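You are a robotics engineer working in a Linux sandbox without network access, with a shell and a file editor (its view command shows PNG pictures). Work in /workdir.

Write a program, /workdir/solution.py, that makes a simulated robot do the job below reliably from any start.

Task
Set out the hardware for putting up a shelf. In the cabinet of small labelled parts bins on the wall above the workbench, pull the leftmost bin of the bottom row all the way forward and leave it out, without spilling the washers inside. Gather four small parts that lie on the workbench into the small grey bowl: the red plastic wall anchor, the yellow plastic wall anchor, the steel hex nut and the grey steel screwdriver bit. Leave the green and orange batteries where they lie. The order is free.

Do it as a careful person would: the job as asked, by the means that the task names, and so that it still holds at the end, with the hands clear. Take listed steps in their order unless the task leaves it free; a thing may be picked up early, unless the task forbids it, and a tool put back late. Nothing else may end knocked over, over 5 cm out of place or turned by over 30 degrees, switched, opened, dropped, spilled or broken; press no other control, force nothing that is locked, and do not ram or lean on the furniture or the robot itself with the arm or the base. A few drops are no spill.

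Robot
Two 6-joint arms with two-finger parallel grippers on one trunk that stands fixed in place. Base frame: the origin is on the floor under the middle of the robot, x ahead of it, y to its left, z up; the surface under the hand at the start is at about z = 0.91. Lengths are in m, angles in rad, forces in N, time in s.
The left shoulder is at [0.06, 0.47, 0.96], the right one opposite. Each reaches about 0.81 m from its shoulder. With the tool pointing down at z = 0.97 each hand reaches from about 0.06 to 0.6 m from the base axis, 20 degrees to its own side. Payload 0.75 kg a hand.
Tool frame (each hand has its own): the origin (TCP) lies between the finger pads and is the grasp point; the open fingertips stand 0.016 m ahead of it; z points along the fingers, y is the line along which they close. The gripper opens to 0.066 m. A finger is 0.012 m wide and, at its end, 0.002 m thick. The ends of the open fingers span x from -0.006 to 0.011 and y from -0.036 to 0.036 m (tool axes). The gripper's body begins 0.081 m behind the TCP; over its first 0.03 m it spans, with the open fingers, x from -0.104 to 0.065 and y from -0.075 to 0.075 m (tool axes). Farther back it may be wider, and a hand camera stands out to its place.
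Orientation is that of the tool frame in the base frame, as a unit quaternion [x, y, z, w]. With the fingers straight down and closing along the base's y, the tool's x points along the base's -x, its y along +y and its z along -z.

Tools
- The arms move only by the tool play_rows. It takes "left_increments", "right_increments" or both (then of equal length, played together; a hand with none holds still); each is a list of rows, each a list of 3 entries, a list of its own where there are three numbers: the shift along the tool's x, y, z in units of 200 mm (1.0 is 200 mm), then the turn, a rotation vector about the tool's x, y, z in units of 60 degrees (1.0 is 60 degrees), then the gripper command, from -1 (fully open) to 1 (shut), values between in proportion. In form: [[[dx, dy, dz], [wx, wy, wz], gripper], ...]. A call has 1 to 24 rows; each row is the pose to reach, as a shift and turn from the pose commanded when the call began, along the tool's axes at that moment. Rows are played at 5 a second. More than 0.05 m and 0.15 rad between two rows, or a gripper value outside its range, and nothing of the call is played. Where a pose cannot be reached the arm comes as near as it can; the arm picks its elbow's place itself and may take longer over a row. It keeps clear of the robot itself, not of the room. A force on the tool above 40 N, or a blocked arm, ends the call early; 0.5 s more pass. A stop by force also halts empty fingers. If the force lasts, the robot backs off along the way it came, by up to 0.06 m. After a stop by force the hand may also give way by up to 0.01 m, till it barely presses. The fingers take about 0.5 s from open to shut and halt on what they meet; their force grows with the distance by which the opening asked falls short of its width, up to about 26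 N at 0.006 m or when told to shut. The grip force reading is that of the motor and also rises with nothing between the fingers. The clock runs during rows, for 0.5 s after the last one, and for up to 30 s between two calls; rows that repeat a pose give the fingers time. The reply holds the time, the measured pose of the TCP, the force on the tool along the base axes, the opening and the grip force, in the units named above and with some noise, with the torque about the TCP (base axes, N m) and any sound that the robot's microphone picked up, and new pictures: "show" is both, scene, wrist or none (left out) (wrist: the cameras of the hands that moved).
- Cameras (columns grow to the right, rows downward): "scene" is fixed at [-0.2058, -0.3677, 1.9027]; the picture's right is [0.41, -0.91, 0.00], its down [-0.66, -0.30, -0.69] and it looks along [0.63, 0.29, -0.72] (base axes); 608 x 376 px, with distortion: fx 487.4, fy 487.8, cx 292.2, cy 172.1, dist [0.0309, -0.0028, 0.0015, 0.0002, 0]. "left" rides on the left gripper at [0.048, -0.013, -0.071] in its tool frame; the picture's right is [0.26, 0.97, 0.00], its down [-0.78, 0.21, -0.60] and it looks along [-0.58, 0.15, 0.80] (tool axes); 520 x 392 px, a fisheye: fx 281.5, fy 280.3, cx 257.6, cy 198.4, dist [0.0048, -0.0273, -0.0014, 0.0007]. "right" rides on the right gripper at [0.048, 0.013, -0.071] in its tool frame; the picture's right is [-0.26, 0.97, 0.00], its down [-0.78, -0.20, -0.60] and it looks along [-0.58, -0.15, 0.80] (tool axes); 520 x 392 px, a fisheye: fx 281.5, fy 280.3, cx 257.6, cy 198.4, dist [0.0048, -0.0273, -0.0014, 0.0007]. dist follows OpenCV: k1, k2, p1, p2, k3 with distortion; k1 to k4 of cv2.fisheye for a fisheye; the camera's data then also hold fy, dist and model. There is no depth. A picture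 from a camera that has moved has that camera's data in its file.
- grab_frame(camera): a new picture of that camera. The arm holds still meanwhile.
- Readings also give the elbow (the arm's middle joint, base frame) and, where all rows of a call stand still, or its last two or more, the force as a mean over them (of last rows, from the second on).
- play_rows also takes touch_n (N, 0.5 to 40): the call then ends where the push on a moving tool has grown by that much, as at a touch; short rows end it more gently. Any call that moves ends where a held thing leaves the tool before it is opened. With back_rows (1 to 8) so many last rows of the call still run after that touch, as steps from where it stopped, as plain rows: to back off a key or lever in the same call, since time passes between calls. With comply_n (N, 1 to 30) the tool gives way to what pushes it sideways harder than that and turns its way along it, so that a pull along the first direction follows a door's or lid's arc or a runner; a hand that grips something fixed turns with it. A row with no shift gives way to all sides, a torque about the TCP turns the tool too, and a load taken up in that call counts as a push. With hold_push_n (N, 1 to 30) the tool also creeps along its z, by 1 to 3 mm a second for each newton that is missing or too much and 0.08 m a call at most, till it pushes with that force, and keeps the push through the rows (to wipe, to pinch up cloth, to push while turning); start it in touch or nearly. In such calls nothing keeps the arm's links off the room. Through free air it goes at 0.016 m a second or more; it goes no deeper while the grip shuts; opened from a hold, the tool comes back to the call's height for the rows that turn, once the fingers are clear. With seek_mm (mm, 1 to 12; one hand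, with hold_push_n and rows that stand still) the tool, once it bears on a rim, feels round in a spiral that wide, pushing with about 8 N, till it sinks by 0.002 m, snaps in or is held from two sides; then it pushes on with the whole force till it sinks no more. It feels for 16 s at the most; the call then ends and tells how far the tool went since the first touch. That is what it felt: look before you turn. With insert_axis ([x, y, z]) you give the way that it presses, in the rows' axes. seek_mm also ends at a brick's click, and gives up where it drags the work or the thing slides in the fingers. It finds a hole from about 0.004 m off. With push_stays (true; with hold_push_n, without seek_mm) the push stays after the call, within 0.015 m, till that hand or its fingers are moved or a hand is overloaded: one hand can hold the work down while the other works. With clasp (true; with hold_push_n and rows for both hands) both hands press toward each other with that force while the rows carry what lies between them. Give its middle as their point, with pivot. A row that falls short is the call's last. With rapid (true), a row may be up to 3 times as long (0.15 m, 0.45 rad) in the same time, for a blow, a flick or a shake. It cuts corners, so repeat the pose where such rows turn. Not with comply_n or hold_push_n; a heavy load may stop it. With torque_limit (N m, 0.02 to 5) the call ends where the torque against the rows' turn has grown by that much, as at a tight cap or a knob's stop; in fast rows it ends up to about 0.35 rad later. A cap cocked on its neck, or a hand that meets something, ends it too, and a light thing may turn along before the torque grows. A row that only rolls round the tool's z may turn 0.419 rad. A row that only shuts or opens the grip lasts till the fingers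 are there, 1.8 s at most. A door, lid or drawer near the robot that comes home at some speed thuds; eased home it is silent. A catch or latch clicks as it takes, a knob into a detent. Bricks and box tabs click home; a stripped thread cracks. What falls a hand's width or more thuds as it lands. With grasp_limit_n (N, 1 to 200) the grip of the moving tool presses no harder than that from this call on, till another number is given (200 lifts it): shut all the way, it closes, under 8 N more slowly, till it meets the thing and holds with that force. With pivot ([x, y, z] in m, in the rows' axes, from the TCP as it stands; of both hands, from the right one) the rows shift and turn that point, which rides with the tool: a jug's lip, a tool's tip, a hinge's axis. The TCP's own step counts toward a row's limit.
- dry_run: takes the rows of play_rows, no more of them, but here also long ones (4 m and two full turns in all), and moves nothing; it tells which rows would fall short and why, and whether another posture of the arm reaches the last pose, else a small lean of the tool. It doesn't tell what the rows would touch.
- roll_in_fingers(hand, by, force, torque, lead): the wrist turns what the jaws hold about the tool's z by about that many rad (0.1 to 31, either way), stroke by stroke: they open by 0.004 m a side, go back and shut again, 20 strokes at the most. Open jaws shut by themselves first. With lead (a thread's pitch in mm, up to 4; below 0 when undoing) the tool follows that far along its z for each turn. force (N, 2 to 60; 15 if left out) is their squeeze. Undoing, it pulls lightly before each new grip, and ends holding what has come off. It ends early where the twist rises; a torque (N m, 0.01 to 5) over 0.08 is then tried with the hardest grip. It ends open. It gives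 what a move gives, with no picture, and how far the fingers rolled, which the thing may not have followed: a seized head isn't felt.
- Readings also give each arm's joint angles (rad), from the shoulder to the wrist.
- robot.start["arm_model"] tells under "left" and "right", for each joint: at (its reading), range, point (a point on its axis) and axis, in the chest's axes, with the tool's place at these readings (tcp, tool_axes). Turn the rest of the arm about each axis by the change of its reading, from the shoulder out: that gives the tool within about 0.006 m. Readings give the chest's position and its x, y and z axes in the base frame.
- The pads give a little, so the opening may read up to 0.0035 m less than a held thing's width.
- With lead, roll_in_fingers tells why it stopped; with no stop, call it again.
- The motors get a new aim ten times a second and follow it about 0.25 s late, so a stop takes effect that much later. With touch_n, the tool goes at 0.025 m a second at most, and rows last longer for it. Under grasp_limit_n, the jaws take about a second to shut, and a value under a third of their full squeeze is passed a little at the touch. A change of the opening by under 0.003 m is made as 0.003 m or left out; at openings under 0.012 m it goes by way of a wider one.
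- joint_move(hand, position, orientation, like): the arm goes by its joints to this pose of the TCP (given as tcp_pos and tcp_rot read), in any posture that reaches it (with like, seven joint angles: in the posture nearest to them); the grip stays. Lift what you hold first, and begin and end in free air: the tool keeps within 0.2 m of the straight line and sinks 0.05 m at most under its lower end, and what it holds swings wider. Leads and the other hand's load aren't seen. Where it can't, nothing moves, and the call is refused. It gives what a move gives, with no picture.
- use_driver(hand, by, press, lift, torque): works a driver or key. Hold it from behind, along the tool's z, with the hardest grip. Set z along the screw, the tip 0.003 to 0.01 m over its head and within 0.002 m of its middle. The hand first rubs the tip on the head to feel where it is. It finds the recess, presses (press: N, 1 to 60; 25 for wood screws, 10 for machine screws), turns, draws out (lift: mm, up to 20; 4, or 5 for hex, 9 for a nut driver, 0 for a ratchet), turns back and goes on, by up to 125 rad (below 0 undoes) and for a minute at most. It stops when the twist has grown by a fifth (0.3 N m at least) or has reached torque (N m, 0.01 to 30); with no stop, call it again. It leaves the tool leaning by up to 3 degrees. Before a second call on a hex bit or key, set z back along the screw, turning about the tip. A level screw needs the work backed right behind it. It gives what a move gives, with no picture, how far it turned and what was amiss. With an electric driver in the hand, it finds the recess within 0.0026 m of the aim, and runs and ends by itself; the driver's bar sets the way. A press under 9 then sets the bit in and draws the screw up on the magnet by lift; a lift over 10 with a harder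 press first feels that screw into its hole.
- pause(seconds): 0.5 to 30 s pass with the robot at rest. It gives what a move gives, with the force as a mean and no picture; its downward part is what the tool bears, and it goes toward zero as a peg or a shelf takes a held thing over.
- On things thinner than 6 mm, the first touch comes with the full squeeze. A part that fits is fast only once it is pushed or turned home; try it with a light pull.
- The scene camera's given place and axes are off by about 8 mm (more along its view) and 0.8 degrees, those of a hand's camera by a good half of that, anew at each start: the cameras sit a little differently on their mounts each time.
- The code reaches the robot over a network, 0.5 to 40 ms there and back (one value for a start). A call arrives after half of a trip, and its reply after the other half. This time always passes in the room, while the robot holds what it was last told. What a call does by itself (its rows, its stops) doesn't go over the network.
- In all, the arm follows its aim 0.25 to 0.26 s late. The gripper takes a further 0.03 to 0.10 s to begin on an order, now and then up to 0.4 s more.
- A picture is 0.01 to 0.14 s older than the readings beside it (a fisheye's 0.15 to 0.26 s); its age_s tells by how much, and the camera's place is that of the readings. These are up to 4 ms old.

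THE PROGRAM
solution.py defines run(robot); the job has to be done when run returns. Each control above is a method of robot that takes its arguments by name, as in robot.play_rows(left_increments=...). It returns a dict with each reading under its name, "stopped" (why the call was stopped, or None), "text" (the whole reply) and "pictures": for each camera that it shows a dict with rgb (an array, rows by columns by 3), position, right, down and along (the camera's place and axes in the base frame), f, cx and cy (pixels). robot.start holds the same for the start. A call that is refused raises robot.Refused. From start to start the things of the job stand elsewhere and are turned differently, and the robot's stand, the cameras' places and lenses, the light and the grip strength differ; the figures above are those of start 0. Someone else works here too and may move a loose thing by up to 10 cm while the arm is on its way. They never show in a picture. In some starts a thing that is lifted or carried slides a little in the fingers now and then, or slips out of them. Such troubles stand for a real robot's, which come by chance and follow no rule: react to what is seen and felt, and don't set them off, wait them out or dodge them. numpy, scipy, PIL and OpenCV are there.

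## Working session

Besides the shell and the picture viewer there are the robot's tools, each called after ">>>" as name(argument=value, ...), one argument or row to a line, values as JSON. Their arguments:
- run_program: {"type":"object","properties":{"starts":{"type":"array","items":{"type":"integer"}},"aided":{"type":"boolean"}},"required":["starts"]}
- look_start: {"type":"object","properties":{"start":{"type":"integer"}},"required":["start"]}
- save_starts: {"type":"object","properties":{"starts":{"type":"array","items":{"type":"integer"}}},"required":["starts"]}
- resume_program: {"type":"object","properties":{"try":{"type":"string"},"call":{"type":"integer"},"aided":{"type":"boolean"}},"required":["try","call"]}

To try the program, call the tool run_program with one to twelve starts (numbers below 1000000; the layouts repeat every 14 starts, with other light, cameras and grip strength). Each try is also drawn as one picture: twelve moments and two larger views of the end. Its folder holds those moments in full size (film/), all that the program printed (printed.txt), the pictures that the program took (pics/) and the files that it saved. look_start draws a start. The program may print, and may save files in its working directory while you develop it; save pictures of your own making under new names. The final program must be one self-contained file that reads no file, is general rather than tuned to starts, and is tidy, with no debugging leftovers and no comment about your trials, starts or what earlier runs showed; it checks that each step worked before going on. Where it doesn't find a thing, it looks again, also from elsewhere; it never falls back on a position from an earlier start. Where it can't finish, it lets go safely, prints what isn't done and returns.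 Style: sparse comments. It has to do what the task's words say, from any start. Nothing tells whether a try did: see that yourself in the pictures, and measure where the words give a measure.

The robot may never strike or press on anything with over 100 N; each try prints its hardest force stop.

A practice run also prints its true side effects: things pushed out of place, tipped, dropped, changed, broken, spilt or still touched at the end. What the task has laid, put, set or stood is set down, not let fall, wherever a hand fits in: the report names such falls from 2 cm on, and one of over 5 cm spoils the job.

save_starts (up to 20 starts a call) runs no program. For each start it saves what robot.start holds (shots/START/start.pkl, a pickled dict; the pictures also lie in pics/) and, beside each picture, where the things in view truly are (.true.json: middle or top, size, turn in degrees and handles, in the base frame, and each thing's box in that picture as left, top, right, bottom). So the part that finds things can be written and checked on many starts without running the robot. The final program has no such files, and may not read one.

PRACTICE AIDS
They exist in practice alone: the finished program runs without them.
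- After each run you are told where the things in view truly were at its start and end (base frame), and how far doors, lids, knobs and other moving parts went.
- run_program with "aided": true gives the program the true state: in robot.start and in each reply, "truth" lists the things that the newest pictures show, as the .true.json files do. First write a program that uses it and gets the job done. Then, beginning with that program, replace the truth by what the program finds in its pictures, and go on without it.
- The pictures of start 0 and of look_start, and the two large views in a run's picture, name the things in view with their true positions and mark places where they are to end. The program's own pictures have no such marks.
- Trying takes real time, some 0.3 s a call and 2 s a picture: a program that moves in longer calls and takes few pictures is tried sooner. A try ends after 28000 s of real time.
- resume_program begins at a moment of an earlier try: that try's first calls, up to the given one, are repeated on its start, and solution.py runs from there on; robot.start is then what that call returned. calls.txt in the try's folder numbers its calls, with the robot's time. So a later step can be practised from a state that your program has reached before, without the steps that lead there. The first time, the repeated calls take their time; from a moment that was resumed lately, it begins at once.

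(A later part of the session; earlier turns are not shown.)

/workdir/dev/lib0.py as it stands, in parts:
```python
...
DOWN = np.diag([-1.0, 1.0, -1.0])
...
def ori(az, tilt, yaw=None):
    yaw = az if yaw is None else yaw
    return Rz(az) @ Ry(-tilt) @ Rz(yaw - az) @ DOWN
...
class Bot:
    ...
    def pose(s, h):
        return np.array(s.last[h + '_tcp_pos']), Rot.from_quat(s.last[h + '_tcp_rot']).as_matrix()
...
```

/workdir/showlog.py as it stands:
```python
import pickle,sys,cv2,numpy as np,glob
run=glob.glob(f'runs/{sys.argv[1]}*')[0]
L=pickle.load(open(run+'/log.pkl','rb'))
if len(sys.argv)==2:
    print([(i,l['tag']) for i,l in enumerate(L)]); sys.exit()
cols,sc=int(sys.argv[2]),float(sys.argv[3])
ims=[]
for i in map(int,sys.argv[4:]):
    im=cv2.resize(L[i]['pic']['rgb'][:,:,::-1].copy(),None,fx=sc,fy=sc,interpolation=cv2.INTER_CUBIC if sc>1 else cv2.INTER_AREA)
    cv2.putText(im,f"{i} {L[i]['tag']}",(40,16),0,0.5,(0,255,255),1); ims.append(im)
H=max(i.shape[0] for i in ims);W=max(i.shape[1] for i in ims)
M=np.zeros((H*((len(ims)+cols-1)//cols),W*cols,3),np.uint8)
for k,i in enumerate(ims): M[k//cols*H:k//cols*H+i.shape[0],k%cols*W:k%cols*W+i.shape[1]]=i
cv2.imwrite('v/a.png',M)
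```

View /workdir/v/a.png

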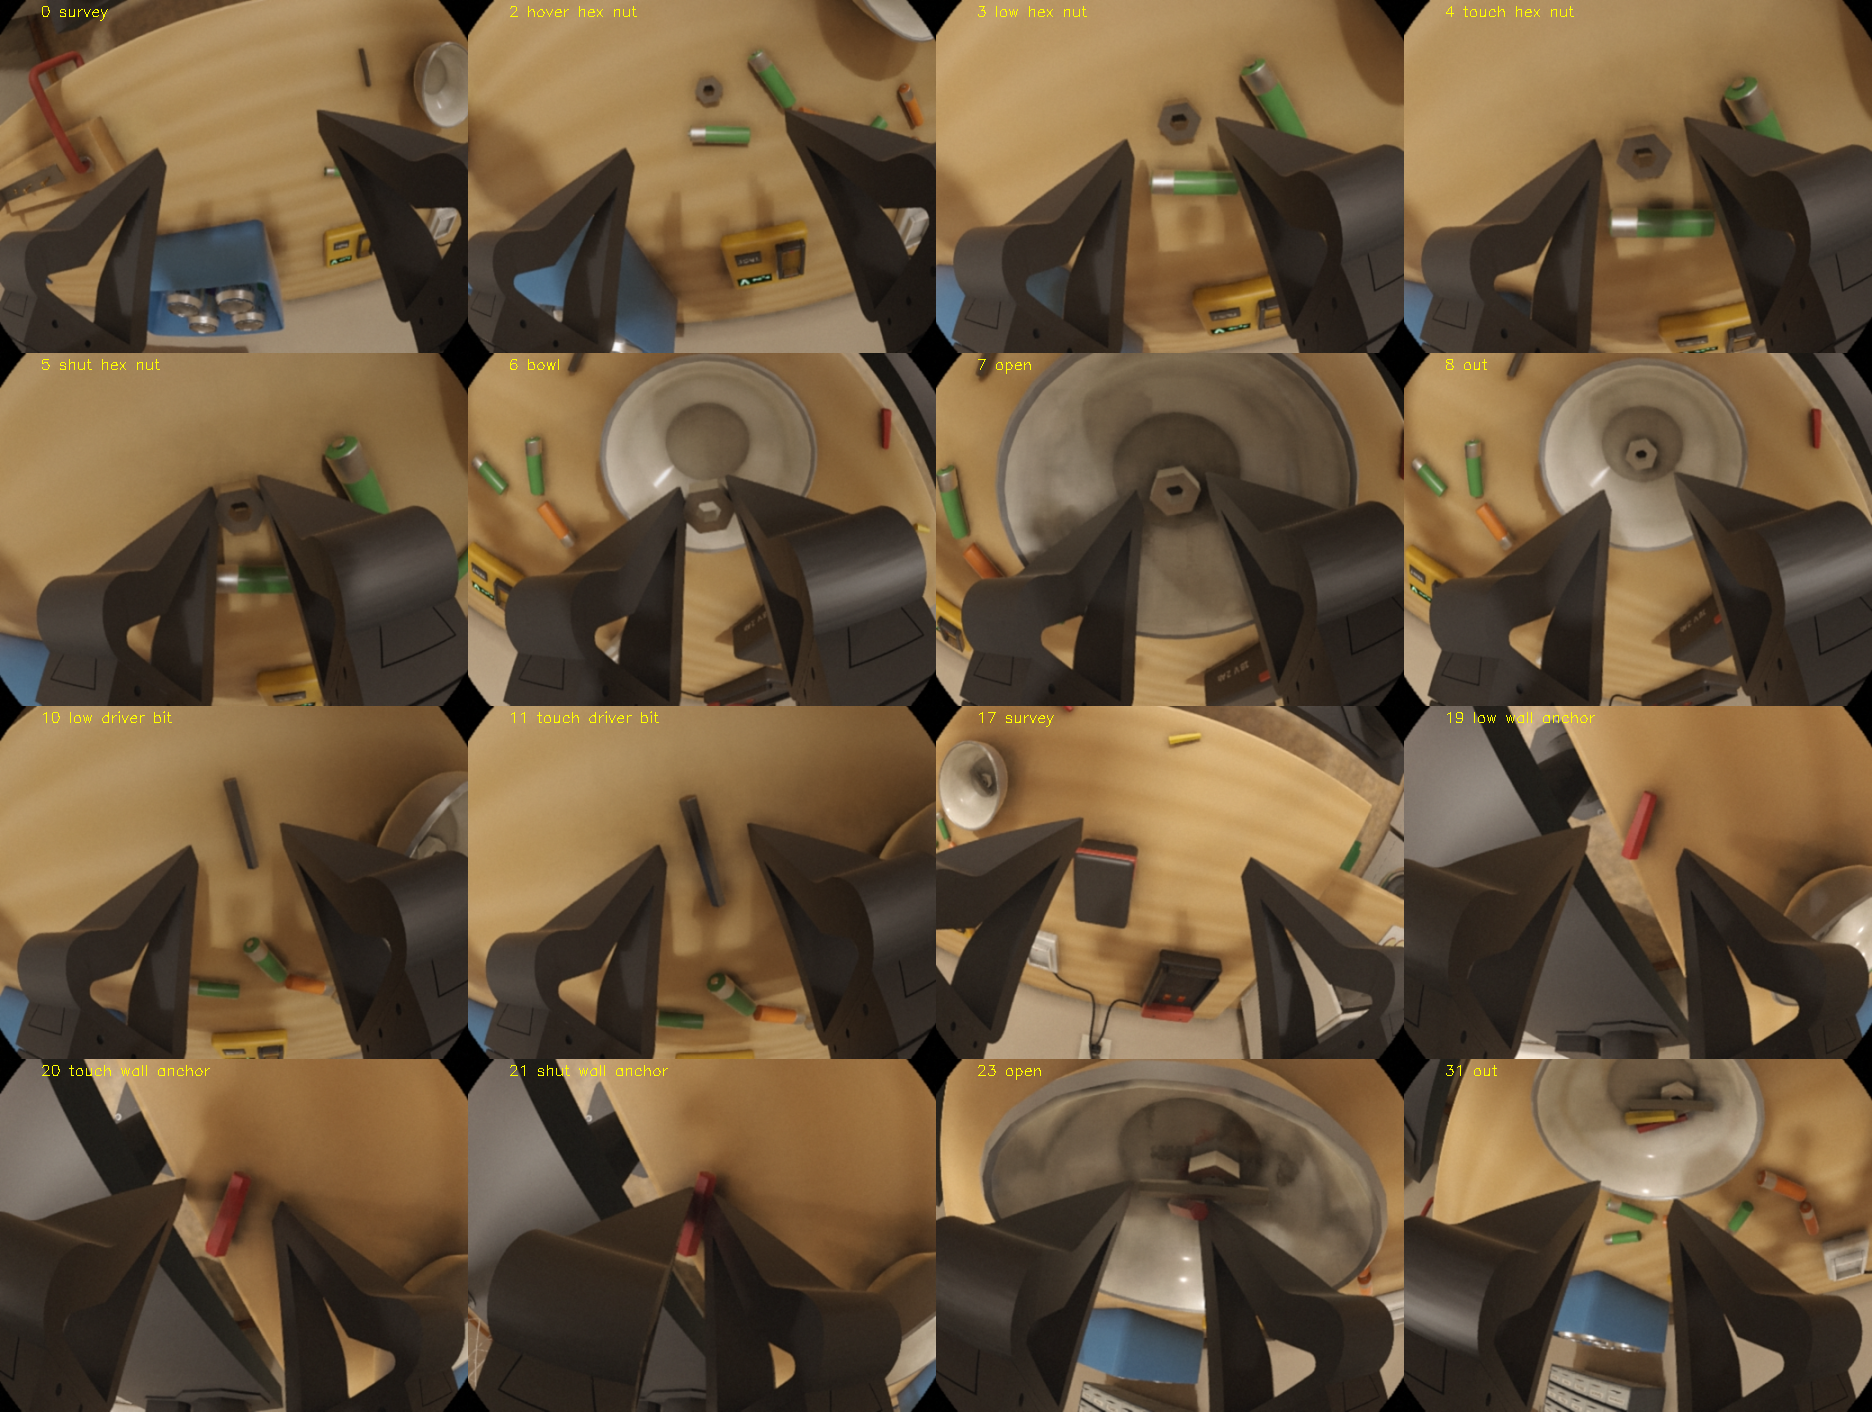

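```bash
cd /workdir; cat > dev/geo.py <<'E'
import numpy as np, cv2, pickle, glob
from scipy.spatial.transform import Rotation as Rot
np.set_printoptions(precision=4, suppress=True, linewidth=200)
class Cam:
    def __init__(s, p):
        s.rgb=p['rgb']; s.o=np.array(p['position'],float)
        R=np.array([p['right'],p['down'],p['along']],float).T
        u,_,v=np.linalg.svd(R); s.R=u@v
        s.f=np.array([p['f'],p.get('fy',p['f'])]); s.c=np.array([p['cx'],p['cy']]); s.k=np.array(p.get('dist',[0]*5),float); s.fish=p.get('model')=='fisheye'
    def proj(s,P):
        q=(np.asarray(P)-s.o)@s.R
        if s.fish:
            r=np.hypot(q[...,0],q[...,1])+1e-12; t=np.arctan2(r,q[...,2]); t2=t*t
            d=t*(1+t2*(s.k[0]+t2*(s.k[1]+t2*(s.k[2]+t2*s.k[3]))))
            xy=q[...,:2]*(d/r)[...,None]; xy[t>1.2]=99
        else:
            x,y=q[...,0]/q[...,2],q[...,1]/q[...,2]; r2=x*x+y*y; k=s.k
            g=1+r2*(k[0]+r2*(k[1]+r2*k[4]))
            xy=np.stack([x*g+2*k[2]*x*y+k[3]*(r2+2*x*x),y*g+k[2]*(r2+2*y*y)+2*k[3]*x*y],-1); xy[(r2>1.5)|(q[...,2]<0)]=99
        return xy*s.f+s.c
    def ray(s,uv):
        uv=np.asarray(uv,float); K=np.array([[s.f[0],0,s.c[0]],[0,s.f[1],s.c[1]],[0,0,1]])
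        n=(cv2.fisheye.undistortPoints if s.fish else cv2.undistortPoints)(uv.reshape(-1,1,2),K,s.k).reshape(uv.shape)
        d=np.concatenate([n,np.ones_like(n[...,:1])],-1)@s.R.T
        return d/np.linalg.norm(d,axis=-1,keepdims=True)
    def hit(s,uv,z):
        d=s.ray(uv); return s.o+d*((z-s.o[2])/d[...,2:])
    def ortho(s,x0,x1,y0,y1,res,z,img=None):
        X,Y=np.meshgrid(np.arange(x1,x0,-res),np.arange(y1,y0,-res),indexing='ij')
        uv=s.proj(np.stack([X,Y,np.full_like(X,z)],-1)).astype(np.float32)
        return cv2.remap(s.rgb if img is None else img,uv[...,0],uv[...,1],cv2.INTER_LINEAR)
def load(n):
    return pickle.load(open(glob.glob(f'/workdir/runs/{n}*')[0]+'/log.pkl','rb'))
def tcp(l,h=None):
    h=h or l['cam']
    return np.array(l['last'][h+'_tcp_pos']),Rot.from_quat(l['last'][h+'_tcp_rot']).as_matrix()
E
cat > t1.py <<'E'
import sys; sys.path.insert(0,'dev')
from geo import *
L=load('003')
ims=[]
for i in (0,1,2,9,16,17,18,25):
    l=L[i]; c=Cam(l['pic'])
    y0=-0.45 if l['cam']=='right' else -0.15
    o=c.ortho(0.22,0.67,y0,y0+0.45,0.001,0.915)[:,:,::-1].copy()
    for t in l['truth']:
        x,y,_=t['centre']; cv2.drawMarker(o,(int(round((y0+.45-y)*1000)),int(round((0.67-x)*1000))),(255,0,255),0,9)
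    ims.append(o[:450,:450])
cv2.imwrite('v/a.png',np.vstack([np.hstack(ims[:4]),np.hstack(ims[4:])]))
E
python3 t1.py
```

```text
(no output)
```

View /workdir/v/a.png

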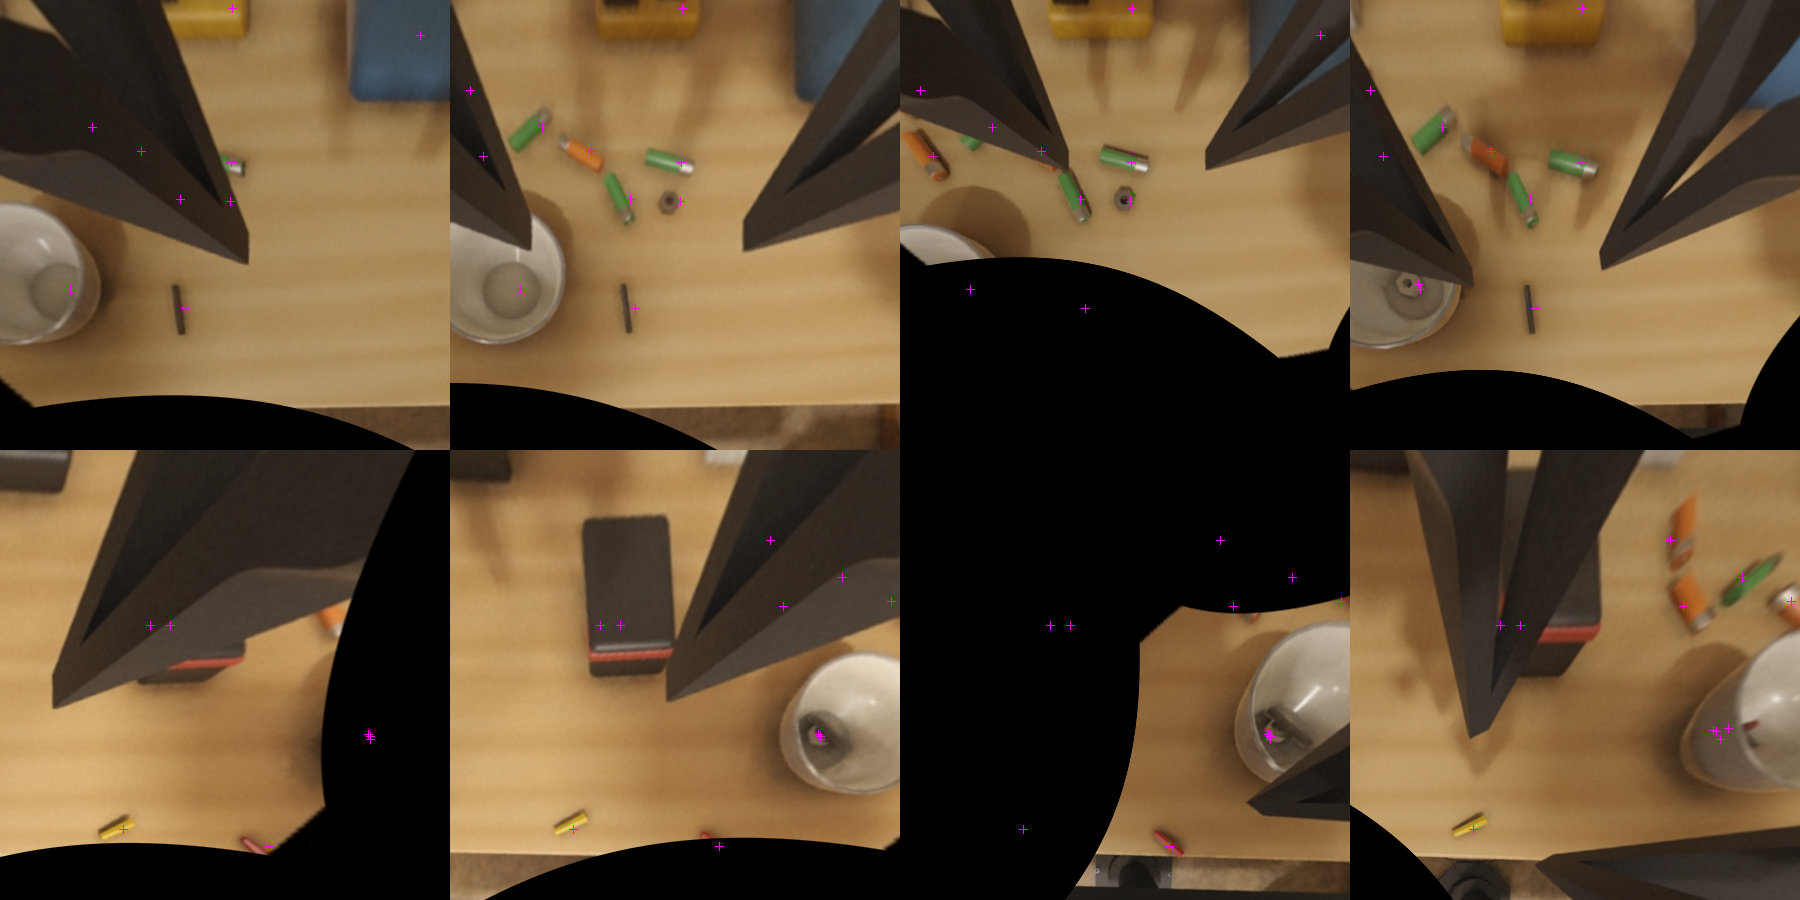

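```bash
cd /workdir; cat > dev/e3.py <<'E'
def run(robot):
    b = Bot(robot)
    h = 'right'
    cmd = [np.array([0.3, -0.47, 1.16]), DOWN]
    def go(p, R, step=0.04, hold=0, tag='', polls=3, **kw):
        p = np.array(p, float)
        p0, R0 = cmd
        d = R0.T @ (p - p0); rv = Rot.from_matrix(R0.T @ R).as_rotvec()
        n = min(24 - hold, max(1, int(np.ceil(max(np.linalg.norm(d) / step, np.linalg.norm(rv) / 0.13)))))
        rows = [[(d * min(k, n) / n / 0.2).tolist(), (rv * min(k, n) / n / (np.pi / 3)).tolist(), 0.0] for k in range(1, n + 1 + hold)]
        b.last = robot.play_rows(right_increments=rows, **kw)
        cmd[:] = p, R
        out = []
        for k in range(polls + 1):
            if k: b.last = robot.pause(seconds=0.5)
            q, Q = b.pose(h)
            out.append(str(((q - p) * 1000).round(1)))
        print(tag, p, n, ' '.join(out), np.degrees(Rot.from_matrix(Q @ R.T).as_rotvec()).round(1), b.last[h + '_contact_force'], b.last['stopped'] or '')
    R = ori(0.6, 0)
    go([0.33, -0.3, 1.05], R)
    go([0.33, -0.3, 0.96], R, step=0.02)
    go([0.333, -0.3, 0.96], R)
    go([0.336, -0.3, 0.96], R)
    go([0.333, -0.3, 0.96], R)
    go([0.333, -0.303, 0.96], R)
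    go([0.333, -0.297, 0.96], R)
    go([0.333, -0.297, 0.963], R)
    go([0.333, -0.297, 0.957], R)
    go([0.333, -0.297, 1.03], R, step=0.02)
    go([0.333, -0.297, 0.96], R, step=0.005)
    go([0.333, -0.297, 0.94], R, step=0.002)
    go([0.333, -0.297, 1.03], R, step=0.005)
    go([0.42, -0.15, 1.03], R, step=0.03)
    go([0.42, -0.15, 0.98], R, step=0.01, hold=5)
    go([0.42, -0.15, 1.03], R, step=0.01, hold=5)
    go([0.42, -0.25, 1.03], R, step=0.01, hold=5)
    go([0.36, -0.25, 0.96], R, step=0.01, hold=5)
    for z in np.arange(0.94, 0.914, -0.002):
        go([0.36, -0.25, z], R, step=0.004, polls=1, tag='press')
    go([0.36, -0.25, 0.928], R, step=0.004)
    go([0.36, -0.25, 1.0], R, step=0.02)
    R = ori(0, np.radians(60))
    go([0.55, -0.47, 1.2], R)
    go([0.68, -0.47, 1.15], R, step=0.02)
    go([0.70, -0.47, 1.15], R, step=0.004)
    go([0.70, -0.473, 1.15], R, step=0.004)
    go([0.70, -0.473, 1.147], R, step=0.004)
    go([0.70, -0.473, 1.153], R, step=0.004)
    go([0.72, -0.473, 1.153], R, step=0.004)
    go([0.62, -0.473, 1.153], R, step=0.005)
E
cat dev/lib0.py dev/e3.py > solution.py
```

```text
(no output)
```

>>> run_program(
  starts=[21],
)

```text
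start 21: the program ran to its end; ended at 162 s after 138 calls; force stops 0; side effects: none; picture: runs/004_start21/film.png
truly, at the start (base frame, m): grommets drawer middle [0.826, -0.474, 1.146], slid to 0.0 (shut 0.0, open 0.09); wall anchor middle [0.308, 0.105, 0.914], turned 168.0 degrees; small bowl middle [0.327, -0.097, 0.937], turned 1.0 degrees; wall anchor middle [0.397, 0.181, 0.914], turned 103.0 degrees; hex nut middle [0.38, -0.198, 0.914], turned 75.0 degrees; driver bit middle [0.282, -0.241, 0.914], turned 176.0 degrees; dehydrator dial middle [0.528, 0.58, 1.12], turned to 0.0 degrees (shut 0.0, open 120.0); left bracket screw head middle [0.38, -0.65, 0.97], turned to 0.0 degrees (shut 0.0, open 360.0); middle bracket screw head middle [0.38, -0.71, 0.97], turned to 0.0 degrees (shut 0.0, open 360.0); empty can middle [0.635, -0.51, 0.975], turned 30.0 degrees; empty can middle [0.635, -0.42, 0.975], turned -110.0 degrees; AA battery middle [0.508, -0.231, 0.917], turned -16.0 degrees; AA battery middle [0.471, -0.18, 0.917], turned -66.0 degrees; top drying tray middle [0.642, 0.68, 1.029], slid to 0.0 (shut 0.0, open 0.2); recycling crate middle [0.68, -0.51, 0.97], turned -90.0 degrees; middle drying tray middle [0.642, 0.68, 0.967], slid to 0.0 (shut 0.0, open 0.2)
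truly, at the end (base frame, m): grommets drawer middle [0.826, -0.474, 1.146], slid to 0.0 (shut 0.0, open 0.09); wall anchor middle [0.308, 0.105, 0.914], turned 168.0 degrees; small bowl middle [0.327, -0.097, 0.937], turned 1.0 degrees; wall anchor middle [0.397, 0.181, 0.914], turned 103.0 degrees; hex nut middle [0.38, -0.198, 0.914], turned 75.0 degrees; driver bit middle [0.282, -0.241, 0.914], turned 176.0 degrees; empty can middle [0.635, -0.51, 0.975], turned 30.0 degrees; empty can middle [0.635, -0.42, 0.975], turned -110.0 degrees; empty can middle [0.725, -0.51, 0.975], turned -40.0 degrees; empty can middle [0.725, -0.42, 0.975], turned -180.0 degrees; recycling crate middle [0.68, -0.51, 0.97], turned -90.0 degrees; bumpers drawer middle [0.826, -0.474, 1.209], slid to 0.0 (shut 0.0, open 0.09); spacers drawer middle [0.826, -0.552, 1.146], slid to 0.0 (shut 0.0, open 0.09); caps drawer middle [0.826, -0.552, 1.209], slid to 0.0 (shut 0.0, open 0.09); washers drawer middle [0.826, -0.474, 1.271], slid to 0.0 (shut 0.0, open 0.09); dehydrator dial middle [0.528, 0.58, 1.12], turned to 0.0 degrees (shut 0.0, open 120.0)
truly, parts that move: grommets drawer slides from 0 (shut) to 90 (open) mm: 0 at the start, 0 to 0 on the way, 0 at the end; dehydrator dial turns from 0 (shut) to 120 (open) degrees: 0 at the start, 0 to 0 on the way, 0 at the end; left bracket screw head turns from 0 (shut) to 360 (open) degrees: 0 at the start, 0 to 0 on the way, 0 at the end; middle bracket screw head turns from 0 (shut) to 360 (open) degrees: 0 at the start, 0 to 0 on the way, 0 at the end; top drying tray slides from 0 (shut) to 200 (open) mm: 0 at the start, 0 to 0 on the way, 0 at the end; middle drying tray slides from 0 (shut) to 200 (open) mm: 0 at the start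, 0 to 0 on the way, 0 at the end; test key slides from 0 (shut) to 2 (open) mm: -0 at the start, -0 to -0 on the way, -0 at the end; bumpers drawer slides from 0 (shut) to 90 (open) mm: 0 at the start, 0 to 0 on the way, 0 at the end
.36  -0.25   0.938] 1 [ 1.4 -1.1 -1.6] [ 1.3 -1.1 -1.9] [-0.4  0.1 -0.2] [4.0, 1.9, 4.5] 
press [ 0.36  -0.25   0.936] 1 [ 1.8 -0.6 -0.4] [ 1.7 -0.7 -0.7] [-0.2 -0.1 -0.2] [3.5, 1.9, 5.3] 
press [ 0.36  -0.25   0.934] 1 [ 1.5 -0.8 -0.1] [ 1.3 -0.9 -0.4] [-0.2 -0.1 -0.2] [3.1, 0.9, 5.7] 
press [ 0.36  -0.25   0.932] 1 [ 1.8 -0.5  1.4] [ 1.5 -0.7  1.1] [-0.1 -0.1 -0.2] [1.1, 0.2, 5.8] 
press [ 0.36 -0.25  0.93] 1 [ 1.5 -0.9  1.4] [ 1.3 -0.9  1. ] [-0.1 -0.1 -0.2] [1.6, -0.8, 6.5] 
press [ 0.36  -0.25   0.928] 1 [ 1.6 -0.5  1.5] [ 1.5 -0.5  1.2] [-0.1 -0.1 -0.2] [0.2, -1.0, 4.5] 
press [ 0.36  -0.25   0.926] 1 [ 1.9 -0.1  1.9] [ 1.7 -0.2  1.6] [-0.1 -0.1 -0.2] [1.7, -0.1, 6.4] 
press [ 0.36  -0.25   0.924] 1 [ 1.6 -0.3  2.6] [ 1.6 -0.3  2.6] [-0.  -0.3 -0.2] [2.7, 0.6, 10.7] 
press [ 0.36  -0.25   0.922] 1 [ 1.6 -0.2  4.5] [ 1.6 -0.2  4.5] [-0.  -0.4 -0.2] [3.8, 1.5, 16.1] 
press [ 0.36 -0.25  0.92] 1 [ 1.7 -0.2  6.5] [ 1.7 -0.2  6.5] [ 0.  -0.5 -0.1] [3.0, 0.5, 20.9] 
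press [ 0.36  -0.25   0.918] 1 [ 1.6 -0.3  8.5] [ 1.6 -0.3  8.5] [ 0.2 -0.8 -0.1] [3.8, 1.6, 22.5] 
press [ 0.36  -0.25   0.916] 1 [ 1.6 -0.3 10.5] [ 1.7 -0.3 10.5] [ 0.2 -0.8 -0.1] [0.9, -1.2, 26.7] 
 [ 0.36  -0.25   0.928] 4 [ 0.4 -1.3 -1.4] [ 0.2 -1.4 -1.4] [ 0.3 -1.3 -1.4] [ 0.3 -1.2 -1.4] [-0.2 -0.1 -0.4] [-7.0, -5.8, -0.5] 
 [ 0.36 -0.25  1.  ] 4 [ -0.3  -1.1 -16.6] [ -0.2  -0.9 -15.9] [ -0.1  -0.7 -15.5] [  0.1  -0.7 -15. ] [-1.5  1.7 -0.3] [3.4, 2.4, -6.9] 
 [ 0.55 -0.47  1.2 ] 10 [-4.3  1.9 -5.8] [-3.3  1.2 -4.3] [-3.2  1.1 -4.1] [-3.1  1.  -3.9] [-0.1  0.7 -0.1] [-9.3, 1.4, -4.2] 
 [ 0.68 -0.47  1.15] 7 [-4.2  0.5 -6.1] [-3.6  0.4 -5.7] [-3.5  0.3 -5.5] [-3.4  0.2 -5.3] [-0.1  0.7 -0.1] [-16.1, 2.2, -5.9] 
 [ 0.7  -0.47  1.15] 5 [-1.9  0.1 -6.4] [-1.7  0.  -6.1] [-1.5 -0.1 -5.9] [-1.7 -0.3 -5.8] [-0.1  0.7 -0.1] [-19.0, 0.9, -7.7] 
 [ 0.7   -0.473  1.15 ] 1 [-1.3  0.3 -6. ] [-1.2  0.2 -5.8] [-1.1  0.1 -5.7] [-1.   0.  -5.6] [-0.   0.7 -0.2] [-15.7, 1.1, -5.6] 
 [ 0.7   -0.473  1.147] 1 [-0.6 -0.2 -2.2] [-0.5 -0.2 -2.5] [-0.4 -0.3 -2.7] [-0.5 -0.4 -2.9] [-0.1  0.7 -0.1] [-0.5, 1.6, 5.2] 
 [ 0.7   -0.473  1.153] 2 [ 0.  -0.3 -7. ] [ 0.1 -0.4 -6.8] [ 0.2 -0.4 -6.6] [ 0.3 -0.5 -6.5] [-0.1  0.7 -0.1] [-17.9, 0.7, -6.9] 
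 [ 0.72  -0.473  1.153] 6 [-0.3 -0.8 -6.1] [ 0.  -0.8 -5.6] [ 0.1 -0.8 -5.6] [ 0.2 -0.8 -5.5] [-0.1  0.7 -0.1] [-20.7, -0.3, -8.8] 
 [ 0.62  -0.473  1.153] 20 [  5.9  -0.5 -21.7] [  5.6  -0.5 -21.8] [  5.5  -0.6 -21.8] [  5.1  -0.7 -21.4] [-0.1  2.4 -0.1] [17.6, 0.2, 4.1]
```

```bash
cd /workdir; cat runs/004*/printed.txt | head -26
```

```text
 [ 0.33 -0.3   1.05] 6 [ 0.6 -3.   2.1] [ 0.8 -2.4  1.4] [ 0.7 -2.4  1.2] [ 0.7 -2.4  1.1] [-0.1 -0.1 -0.4] [-1.6, -1.9, 2.8] 
 [ 0.33 -0.3   0.96] 5 [ 1.3 -1.   3.9] [ 0.9 -1.2  3. ] [ 0.7 -1.3  2.7] [ 0.6 -1.3  2.5] [-0.1 -0.1 -0.3] [0.0, 0.1, 5.1] 
 [ 0.333 -0.3    0.96 ] 1 [-2.2 -1.1 -0.5] [-2.  -1.1 -0.5] [-1.8 -1.  -0.4] [-1.8 -1.3 -0.2] [-0.3  0.2 -0.2] [-8.1, -2.9, 1.2] 
 [ 0.336 -0.3    0.96 ] 1 [-3.4 -1.7 -2.2] [-3.  -1.6 -2. ] [-2.5 -1.5 -1.6] [-2.2 -1.4 -1.5] [-0.4  0.4 -0.2] [-8.4, -4.3, -0.9] 
 [ 0.333 -0.3    0.96 ] 1 [ 0.9 -1.4 -1.5] [ 0.7 -1.4 -1.6] [ 0.6 -1.4 -1.7] [ 0.5 -1.4 -1.8] [-0.4  0.4 -0.2] [2.1, 0.5, 2.0] 
 [ 0.333 -0.303  0.96 ] 1 [ 0.1  0.6 -2.3] [ 0.   0.4 -2.5] [-0.1  0.3 -2.6] [-0.2  0.2 -2.8] [-0.5  0.6 -0.2] [4.6, 4.7, 2.4] 
 [ 0.333 -0.297  0.96 ] 1 [-1.6 -3.5 -3. ] [-1.4 -3.  -2.5] [-1.2 -2.8 -2.3] [-1.  -2.6 -2.1] [-0.4  0.4 -0.2] [-7.4, -5.4, -2.2] 
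 [ 0.333 -0.297  0.963] 1 [-1.3 -2.5 -4.7] [-1.  -2.3 -4. ] [-0.9 -2.1 -3.7] [-0.7 -2.  -3.5] [-0.4  0.5 -0.2] [-6.7, -5.8, -3.9] 
 [ 0.333 -0.297  0.957] 1 [ 1.3 -0.5  2. ] [ 1.1 -1.   1.1] [ 0.9 -1.   0.8] [ 0.8 -1.1  0.6] [-0.2 -0.1 -0.2] [1.2, -0.6, 4.8] 
 [ 0.333 -0.297  1.03 ] 4 [  1.1  -0.9 -12.3] [  1.2  -0.6 -11.4] [  1.3  -0.5 -11. ] [  1.2  -0.2 -10.7] [-1.2  1.5 -0.2] [2.8, 0.5, -6.9] 
 [ 0.333 -0.297  0.96 ] 15 [ 0.6 -0.7  1.9] [ 0.5 -0.8  1.5] [ 0.2 -0.9  1.3] [ 0.1 -1.   1. ] [-0.1 -0.1 -0.2] [-0.4, -0.2, 4.4] 
 [ 0.333 -0.297  0.94 ] 11 [ 1.4 -0.4  2.1] [ 1.2 -0.4  1.8] [ 0.9 -0.5  1.2] [ 0.7 -0.5  1. ] [-0.1 -0.1 -0.2] [-0.8, -1.3, 4.8] 
 [ 0.333 -0.297  1.03 ] 19 [  0.3  -0.8 -12.6] [  0.4  -0.5 -11.9] [  0.5  -0.5 -11.5] [  0.6  -0.6 -11.2] [-1.2  1.5 -0.2] [3.0, 2.1, -6.6] 
 [ 0.42 -0.15  1.03] 6 [ 0.1 -3.6 -4.7] [ 0.7 -2.6 -4.5] [ 0.8 -2.4 -4.4] [ 0.8 -2.3 -4.3] [-0.5  0.2 -0.2] [-13.9, -12.3, -6.3] 
 [ 0.42 -0.15  0.98] 6 [ 1.4 -1.5  0.5] [ 1.3 -1.5  0.2] [ 1.4 -1.4  0. ] [ 1.3 -1.4 -0.4] [-0.3  0.  -0.2] [-0.7, -0.1, 4.9] 
 [ 0.42 -0.15  1.03] 6 [ 0.7 -1.9 -5.9] [ 0.7 -1.8 -5.8] [ 0.7 -1.8 -5.7] [ 0.8 -1.7 -5.6] [-0.6  0.3 -0.2] [-9.6, -7.5, -4.0] 
 [ 0.42 -0.25  1.03] 10 [  1.4   2.1 -15. ] [  1.3   2.  -15. ] [  1.2   1.9 -15. ] [  1.1   1.7 -14.9] [-1.2  1.7 -0.2] [14.0, 9.7, 2.7] 
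 [ 0.36 -0.25  0.96] 10 [  1.8  -1.5 -11. ] [  1.6  -1.5 -11. ] [  1.4  -1.5 -11. ] [  1.3  -1.5 -10.9] [-1.2  1.4 -0.2] [12.0, 7.0, 0.0] 
press [ 0.36 -0.25  0.94] 6 [ 1.4 -1.1 -2.3] [ 1.2 -1.2 -2.5] [-0.5  0.3 -0.2] [5.2, 2.7, 3.4] 
press [ 0.36  -0.25   0.938] 1 [ 1.4 -1.1 -1.6] [ 1.3 -1.1 -1.9] [-0.4  0.1 -0.2] [4.0, 1.9, 4.5] 
press [ 0.36  -0.25   0.936] 1 [ 1.8 -0.6 -0.4] [ 1.7 -0.7 -0.7] [-0.2 -0.1 -0.2] [3.5, 1.9, 5.3] 
press [ 0.36  -0.25   0.934] 1 [ 1.5 -0.8 -0.1] [ 1.3 -0.9 -0.4] [-0.2 -0.1 -0.2] [3.1, 0.9, 5.7] 
press [ 0.36  -0.25   0.932] 1 [ 1.8 -0.5  1.4] [ 1.5 -0.7  1.1] [-0.1 -0.1 -0.2] [1.1, 0.2, 5.8] 
press [ 0.36 -0.25  0.93] 1 [ 1.5 -0.9  1.4] [ 1.3 -0.9  1. ] [-0.1 -0.1 -0.2] [1.6, -0.8, 6.5] 
press [ 0.36  -0.25   0.928] 1 [ 1.6 -0.5  1.5] [ 1.5 -0.5  1.2] [-0.1 -0.1 -0.2] [0.2, -1.0, 4.5] 
press [ 0.36  -0.25   0.926] 1 [ 1.9 -0.1  1.9] [ 1.7 -0.2  1.6] [-0.1 -0.1 -0.2] [1.7, -0.1, 6.4] 
```

```bash
cd /workdir; python3 -c "
import pickle
L=pickle.load(open('runs/002_start0/log.pkl','rb'))
print(L[4]['last']['text'][:400]); print([k for k in L[4]['last']])
"; python3 showlog.py 003 3 1.15 32 33 34 35 37 38
python3 -c "
import cv2,numpy as np
for h in ('right','left'):
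    a=np.array([cv2.imread(f'shots/{s}/pics/000_{h}.png').max(2) for s in range(20)],float)
    m=(a<75).mean(0)
    cv2.imwrite(f'v/f_{h}.png',(255*m).astype('uint8'))
cv2.imwrite('v/b.png',np.hstack([cv2.imread('v/f_left.png'),cv2.imread('v/f_right.png')]))
"
```

```text
time_s: 7.6
left_tcp_pos: [0.3004, 0.4701, 1.1582]
left_tcp_rot: [0.0, 1.0, -0.002, -0.004]
left_contact_force: [0.0, 0.0, 0.0]
left_ft_torque: [0.05, -0.03, 0.04]
left_opening: 0.066
left_grip_force: 0.1
left_joint angles: [-0.003, -0.337, 0.0, 1.585, 0.003, 1.901, -0.003]
left_elbow: [0.0169, 0.4701, 1.263]
right_tcp_pos: [0.7131, -0.4751, 1.1245]
right_tcp_rot: [0.001, 0.776, -0.001, 0.631]
rig
['stopped', 'text', 'time_s', 'left_tcp_pos', 'left_tcp_rot', 'left_contact_force', 'left_ft_torque', 'left_opening', 'left_grip_force', 'left_joint angles', 'left_elbow', 'right_tcp_pos', 'right_tcp_rot', 'right_contact_force', 'right_ft_torque', 'right_opening', 'right_grip_force', 'right_joint angles', 'right_elbow', 'right hand out of reach, approached as far as the arm can', "right joints allow a turn about the tool's z of", 'chest position', 'chest axes', 'truth']
```

View /workdir/v/a.png

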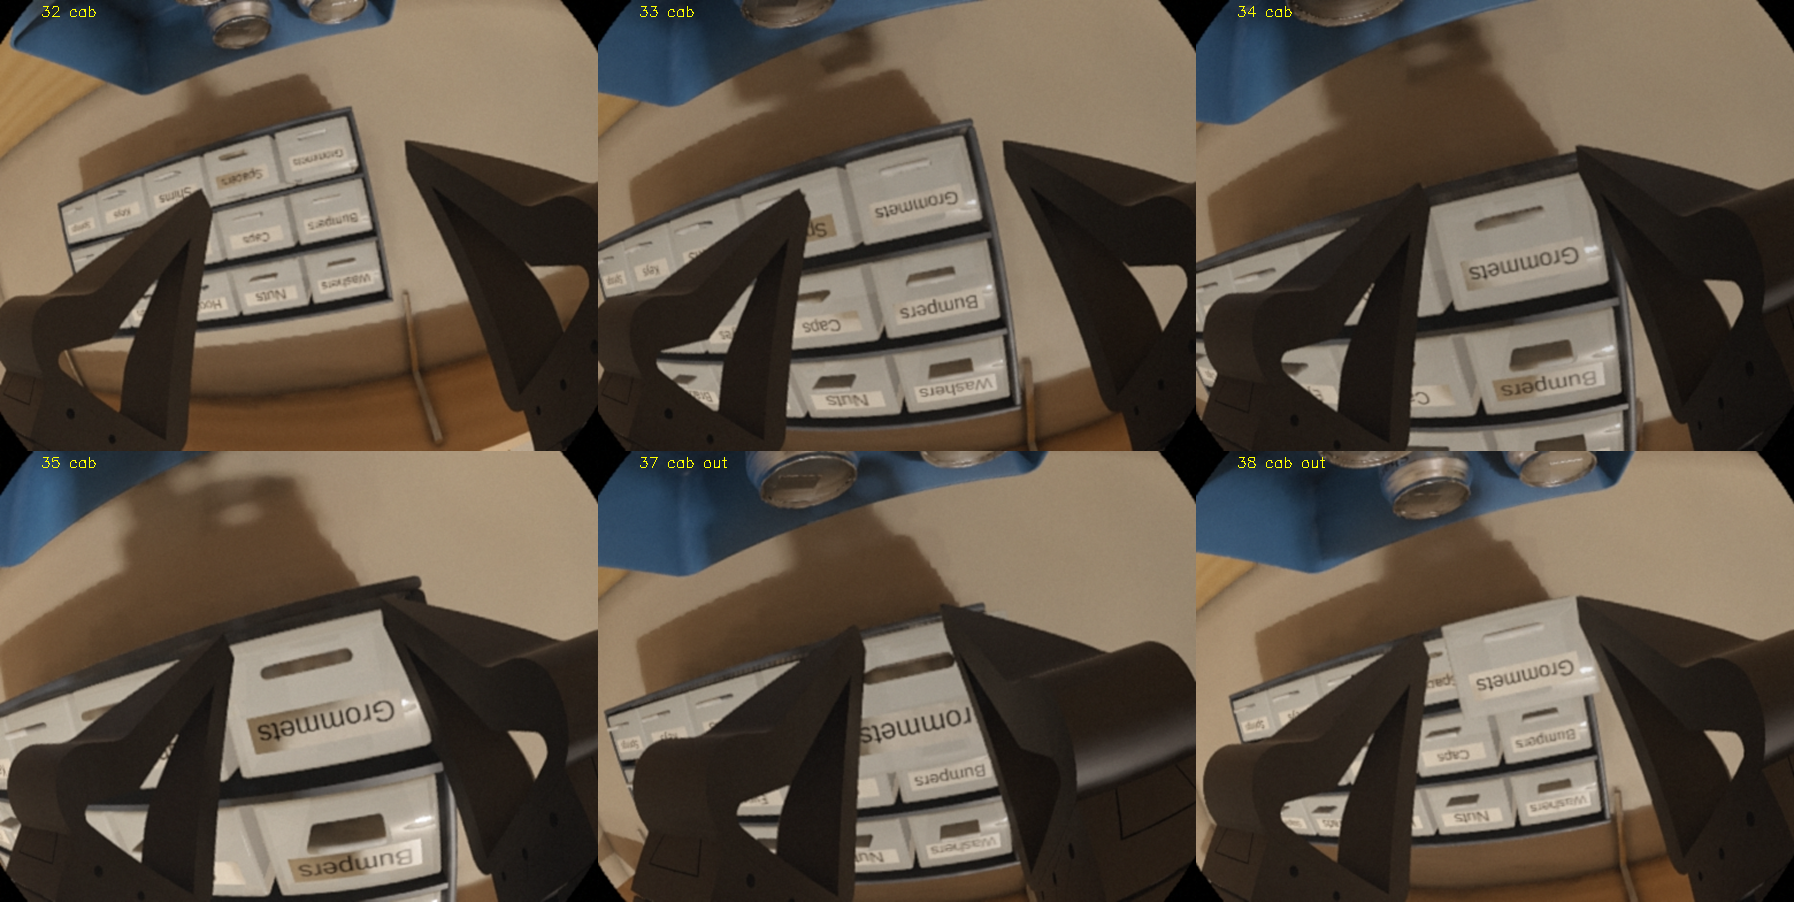

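View /workdir/v/b.png

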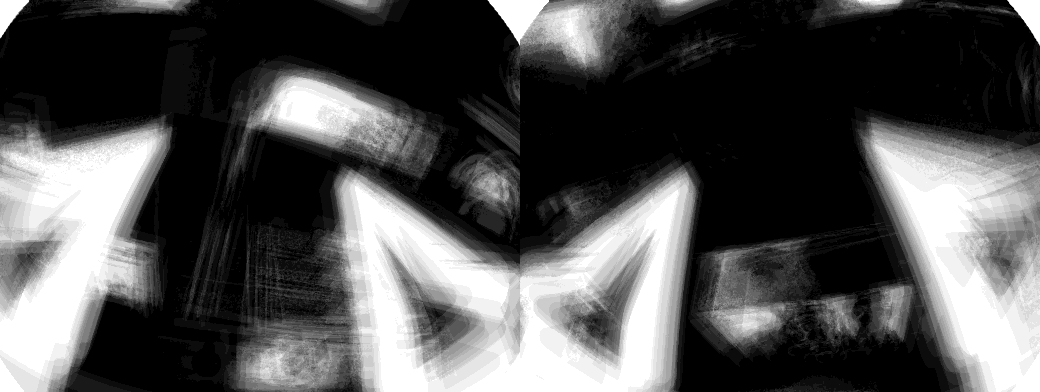

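```bash
cd /workdir; cat > dev/lib1.py <<'E'
import pickle
import numpy as np
import cv2
from scipy.spatial.transform import Rotation as Rot
np.set_printoptions(precision=4, suppress=True, linewidth=200)

SH = {'left': np.array([0.06, 0.47, 0.96]), 'right': np.array([0.06, -0.47, 0.96])}
DOWN = np.diag([-1.0, 1.0, -1.0])
def Rz(a): return Rot.from_rotvec([0, 0, a]).as_matrix()
def Ry(a): return Rot.from_rotvec([0, a, 0]).as_matrix()
def wrap(a, p=2*np.pi): return (a + p/2) % p - p/2
def ori(az, tilt, yaw=None):
    yaw = az if yaw is None else yaw
    return Rz(az) @ Ry(-tilt) @ Rz(yaw - az) @ DOWN
def azim(h, p): return np.arctan2(p[1]-SH[h][1], p[0]-SH[h][0])
def reach(h, p, R): return np.linalg.norm(p - 0.2*R[:,2] - SH[h])

class Bot:
    def __init__(s, robot):
        s.r = robot
        s.last = robot.start
        s.grip = {h: -1.0 for h in SH}
        s.log = []
        s.cmd = {h: s.pose(h) for h in SH}
        for c, p in robot.start['pictures'].items():
            s.log.append(dict(tag='start', cam=c, pic=p, truth=robot.start.get('truth'), last={k: v for k, v in s.last.items() if k != 'pictures'}))
    def pose(s, h):
        return np.array(s.last[h + '_tcp_pos']), Rot.from_quat(s.last[h + '_tcp_rot']).as_matrix()
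    def rep(s, h, tag=''):
        p, R = s.pose(h); c, C = s.cmd[h]
        print(tag, 't=%.1f' % s.last['time_s'], p, 'e', ((p - c) * 1000).round(1), np.degrees(Rot.from_matrix(R @ C.T).as_rotvec()).round(1),
              'F', s.last[h + '_contact_force'], 'op', s.last[h + '_opening'], s.last[h + '_grip_force'], (s.last['stopped'] or '')[:110])
    def move(s, h, p=None, R=None, width=None, step=0.04, rstep=0.13, hold=0, **kw):
        p0, R0 = s.cmd[h]
        p = p0 if p is None else np.array(p, float)
        R = R0 if R is None else R
        if width is not None: s.grip[h] = float(1 - 2 * width / 0.066)
        d = R0.T @ (p - p0)
        rv = Rot.from_matrix(R0.T @ R).as_rotvec()
        n = min(24 - hold, max(1, int(np.ceil(max(np.linalg.norm(d) / step, np.linalg.norm(rv) / rstep)))))
        rows = [[(d * min(k, n) / n / 0.2).tolist(), (rv * min(k, n) / n / (np.pi / 3)).tolist(), s.grip[h]] for k in range(1, n + 1 + hold)]
        s.last = s.r.play_rows(**{h + '_increments': rows}, **kw)
        s.cmd[h] = (p, R)
        st = s.last['stopped'] or ''
        if "row's line" in st:
            u = (p - p0) / np.linalg.norm(p - p0)
            s.cmd[h] = (p0 + u * ((s.pose(h)[0] - p0) @ u), R)
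        elif st or 'out of reach' in s.last['text']:
            print('RESYNC', st, [l for l in s.last['text'].split('\n') if 'reach' in l])
            s.cmd[h] = s.pose(h)
        return s.last
    def snap(s, cam, tag=''):
        r = s.r.grab_frame(camera=cam)
        s.log.append(dict(tag=tag, cam=cam, pic=r['pictures'][cam], truth=r.get('truth'), last={k: v for k, v in s.last.items() if k != 'pictures'}))
        return r
    def save(s):
        pickle.dump(s.log, open('log.pkl', 'wb'))
E
cat > dev/e4.py <<'E'
def run(robot):
    b = Bot(robot)
    try:
        job(b, robot)
    finally:
        b.save()

def job(b, robot):
    T = {}
    def note(r):
        for t in r['truth']:
            n = t['name']
            if n == 'wall anchor':
                old = [k for k in T if k.startswith(n) and np.linalg.norm(np.subtract(T[k]['centre'], t['centre'])) < 0.03]
                n = old[0] if old else n + str(sum(k.startswith(n) for k in T))
            T[n] = t
    note(robot.start)
    home = {h: b.pose(h) for h in SH}
    for h, sg in (('right', -1), ('left', 1)):
        for y, az in ((0.29, 0), (0.13, 0.4)):
            b.move(h, [0.29, sg * y, 1.14], ori(-sg * az, 0), hold=1); note(b.snap(h, 'survey'))
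        b.move(h, *home[h])
    parts = [t for n, t in T.items() if n in ('wall anchor0', 'wall anchor1', 'hex nut', 'driver bit')]
    hd = np.array(T['grommets drawer']['handles'][0])
    def cur(t, r):
        c = [u for u in r['truth'] if u['name'] == t['name']]
        return min(c, key=lambda u: np.linalg.norm(np.subtract(u['centre'], t['centre']))) if c else t
    bw = T['small bowl']
    for h, sg in (('right', -1), ('left', 1)):
        for t in parts:
            if (t['name'] != 'wall anchor') != (h == 'right'): continue
            c = np.array(t['centre']); az = azim(h, c)
            print('==', t['name'], c)
            b.move(h, [c[0], c[1], 1.05], ori(az, 0), width=0.066, hold=1); t = cur(t, b.snap(h, 'hover ' + t['name']))
            for k in range(2):
                c = np.array(t['centre']); az = azim(h, c)
                yaw = az + wrap(np.radians(t['yaw'] + 90) - az, np.pi)
                if t['name'] == 'hex nut': yaw = wrap(np.radians(t['yaw']), np.pi / 3)
                R = ori(az, 0, yaw)
                b.move(h, [c[0], c[1], 1.02], R, width=0.034)
                b.move(h, [c[0], c[1], 0.96], R, step=0.015, hold=1); b.rep(h, 'low'); t = cur(t, b.snap(h, 'low ' + t['name']))
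                if np.linalg.norm(c - t['centre']) < 0.004: break
                print('MOVED', t['centre'])
            e = b.pose(h)[0] - b.cmd[h][0]
            c = c - e
            b.move(h, [c[0], c[1], 0.942], R, step=0.006)
            b.move(h, [c[0], c[1], 0.912], R, step=0.002, touch_n=4); b.rep(h, 'touch'); b.snap(h, 'touch ' + t['name'])
            b.move(h, width=0, hold=2); b.rep(h, 'shut')
            b.move(h, [c[0], c[1], 1.025], R, step=0.02); b.rep(h, 'lift')
            for k in range(2):
                bowl = np.array(bw['centre'])
                az = azim(h, bowl)
                q = np.array([bowl[0], bowl[1], 0.945])
                tilt = next(a for a in np.radians(np.arange(0, 60, 2)) if reach(h, q + [0, 0, 0.08], ori(az, a)) < 0.59)
                R = ori(az, tilt)
                b.move(h, q + [0, 0, 0.08], R, step=0.03, hold=1); b.rep(h, 'bowl %.0f' % np.degrees(tilt)); bw = cur(bw, b.snap(h, 'bowl'))
                if np.linalg.norm(bowl - bw['centre']) < 0.004: break
                print('MOVED bowl', bw['centre'])
            b.move(h, q + [0, 0, 0.02], R, step=0.012)
            b.move(h, q - [0, 0, 0.004], R, step=0.004, touch_n=4); b.rep(h, 'in')
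            b.move(h, width=b.last[h + '_opening'] + 0.012, hold=2); b.rep(h, 'open')
            b.move(h, q + [0, 0, 0.1], R, step=0.02, hold=1); b.snap(h, 'out')
        b.move(h, *home[h], width=0.066)
    b.snap('scene', 'end')
    h = 'right'
    R = ori(0, np.radians(60))
    b.move(h, [0.5, -0.47, 1.2], R, hold=1); b.snap(h, 'cab far')
    b.move(h, hd + [-0.1, 0, 0.03], R, hold=1); b.rep(h); b.snap(h, 'cab mid')
    e = b.pose(h)[0] - b.cmd[h][0]
    b.move(h, hd + [-0.045, 0, 0.005] - e, R, hold=1, step=0.01); b.rep(h); b.snap(h, 'cab near')
    b.move(h, hd + [-0.035, 0, 0.005] - e, R, step=0.005, width=0.05)
    e = b.pose(h)[0] - b.cmd[h][0]
    b.move(h, hd + [-0.009, 0, 0.005] - e, R, step=0.004, hold=1); b.rep(h, 'at'); b.snap(h, 'cab at')
    b.move(h, width=0, hold=2); b.rep(h, 'shut')
    x0 = b.pose(h)[0][0]
    p, R = b.cmd[h]
    az = azim(h, p)
    Q = Rz(az) @ Ry(-0.03) @ Rz(-az)
    p, R = SH[h] + Q @ (p - SH[h]), Q @ R
    b.move(h, p - [0.01, 0, 0], R, step=0.003); b.rep(h, 'pull')
    for k in range(8):
        r = b.move(h, b.cmd[h][0] - [0.035, 0, 0], step=0.0015, touch_n=8); b.rep(h, 'pull %.4f' % (x0 - b.pose(h)[0][0]))
        if r['stopped'] and x0 - b.pose(h)[0][0] > 0.08: break
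    for k in range(4):
        b.move(h, b.cmd[h][0] - [0.002, 0, 0]); b.rep(h, 'probe %.4f' % (x0 - b.pose(h)[0][0]))
    b.move(h, b.cmd[h][0] + [0.002, 0, 0]); b.rep(h, 'ease')
    b.move(h, width=0.05, hold=2); b.rep(h, 'open')
    b.move(h, b.cmd[h][0] + [-0.07, 0, 0.02], step=0.01, width=0.066, hold=1); b.snap(h, 'cab out')
    b.move(h, *home[h], width=0.066)
E
cat dev/lib1.py dev/e4.py > solution.py
```

```text
(no output)
```

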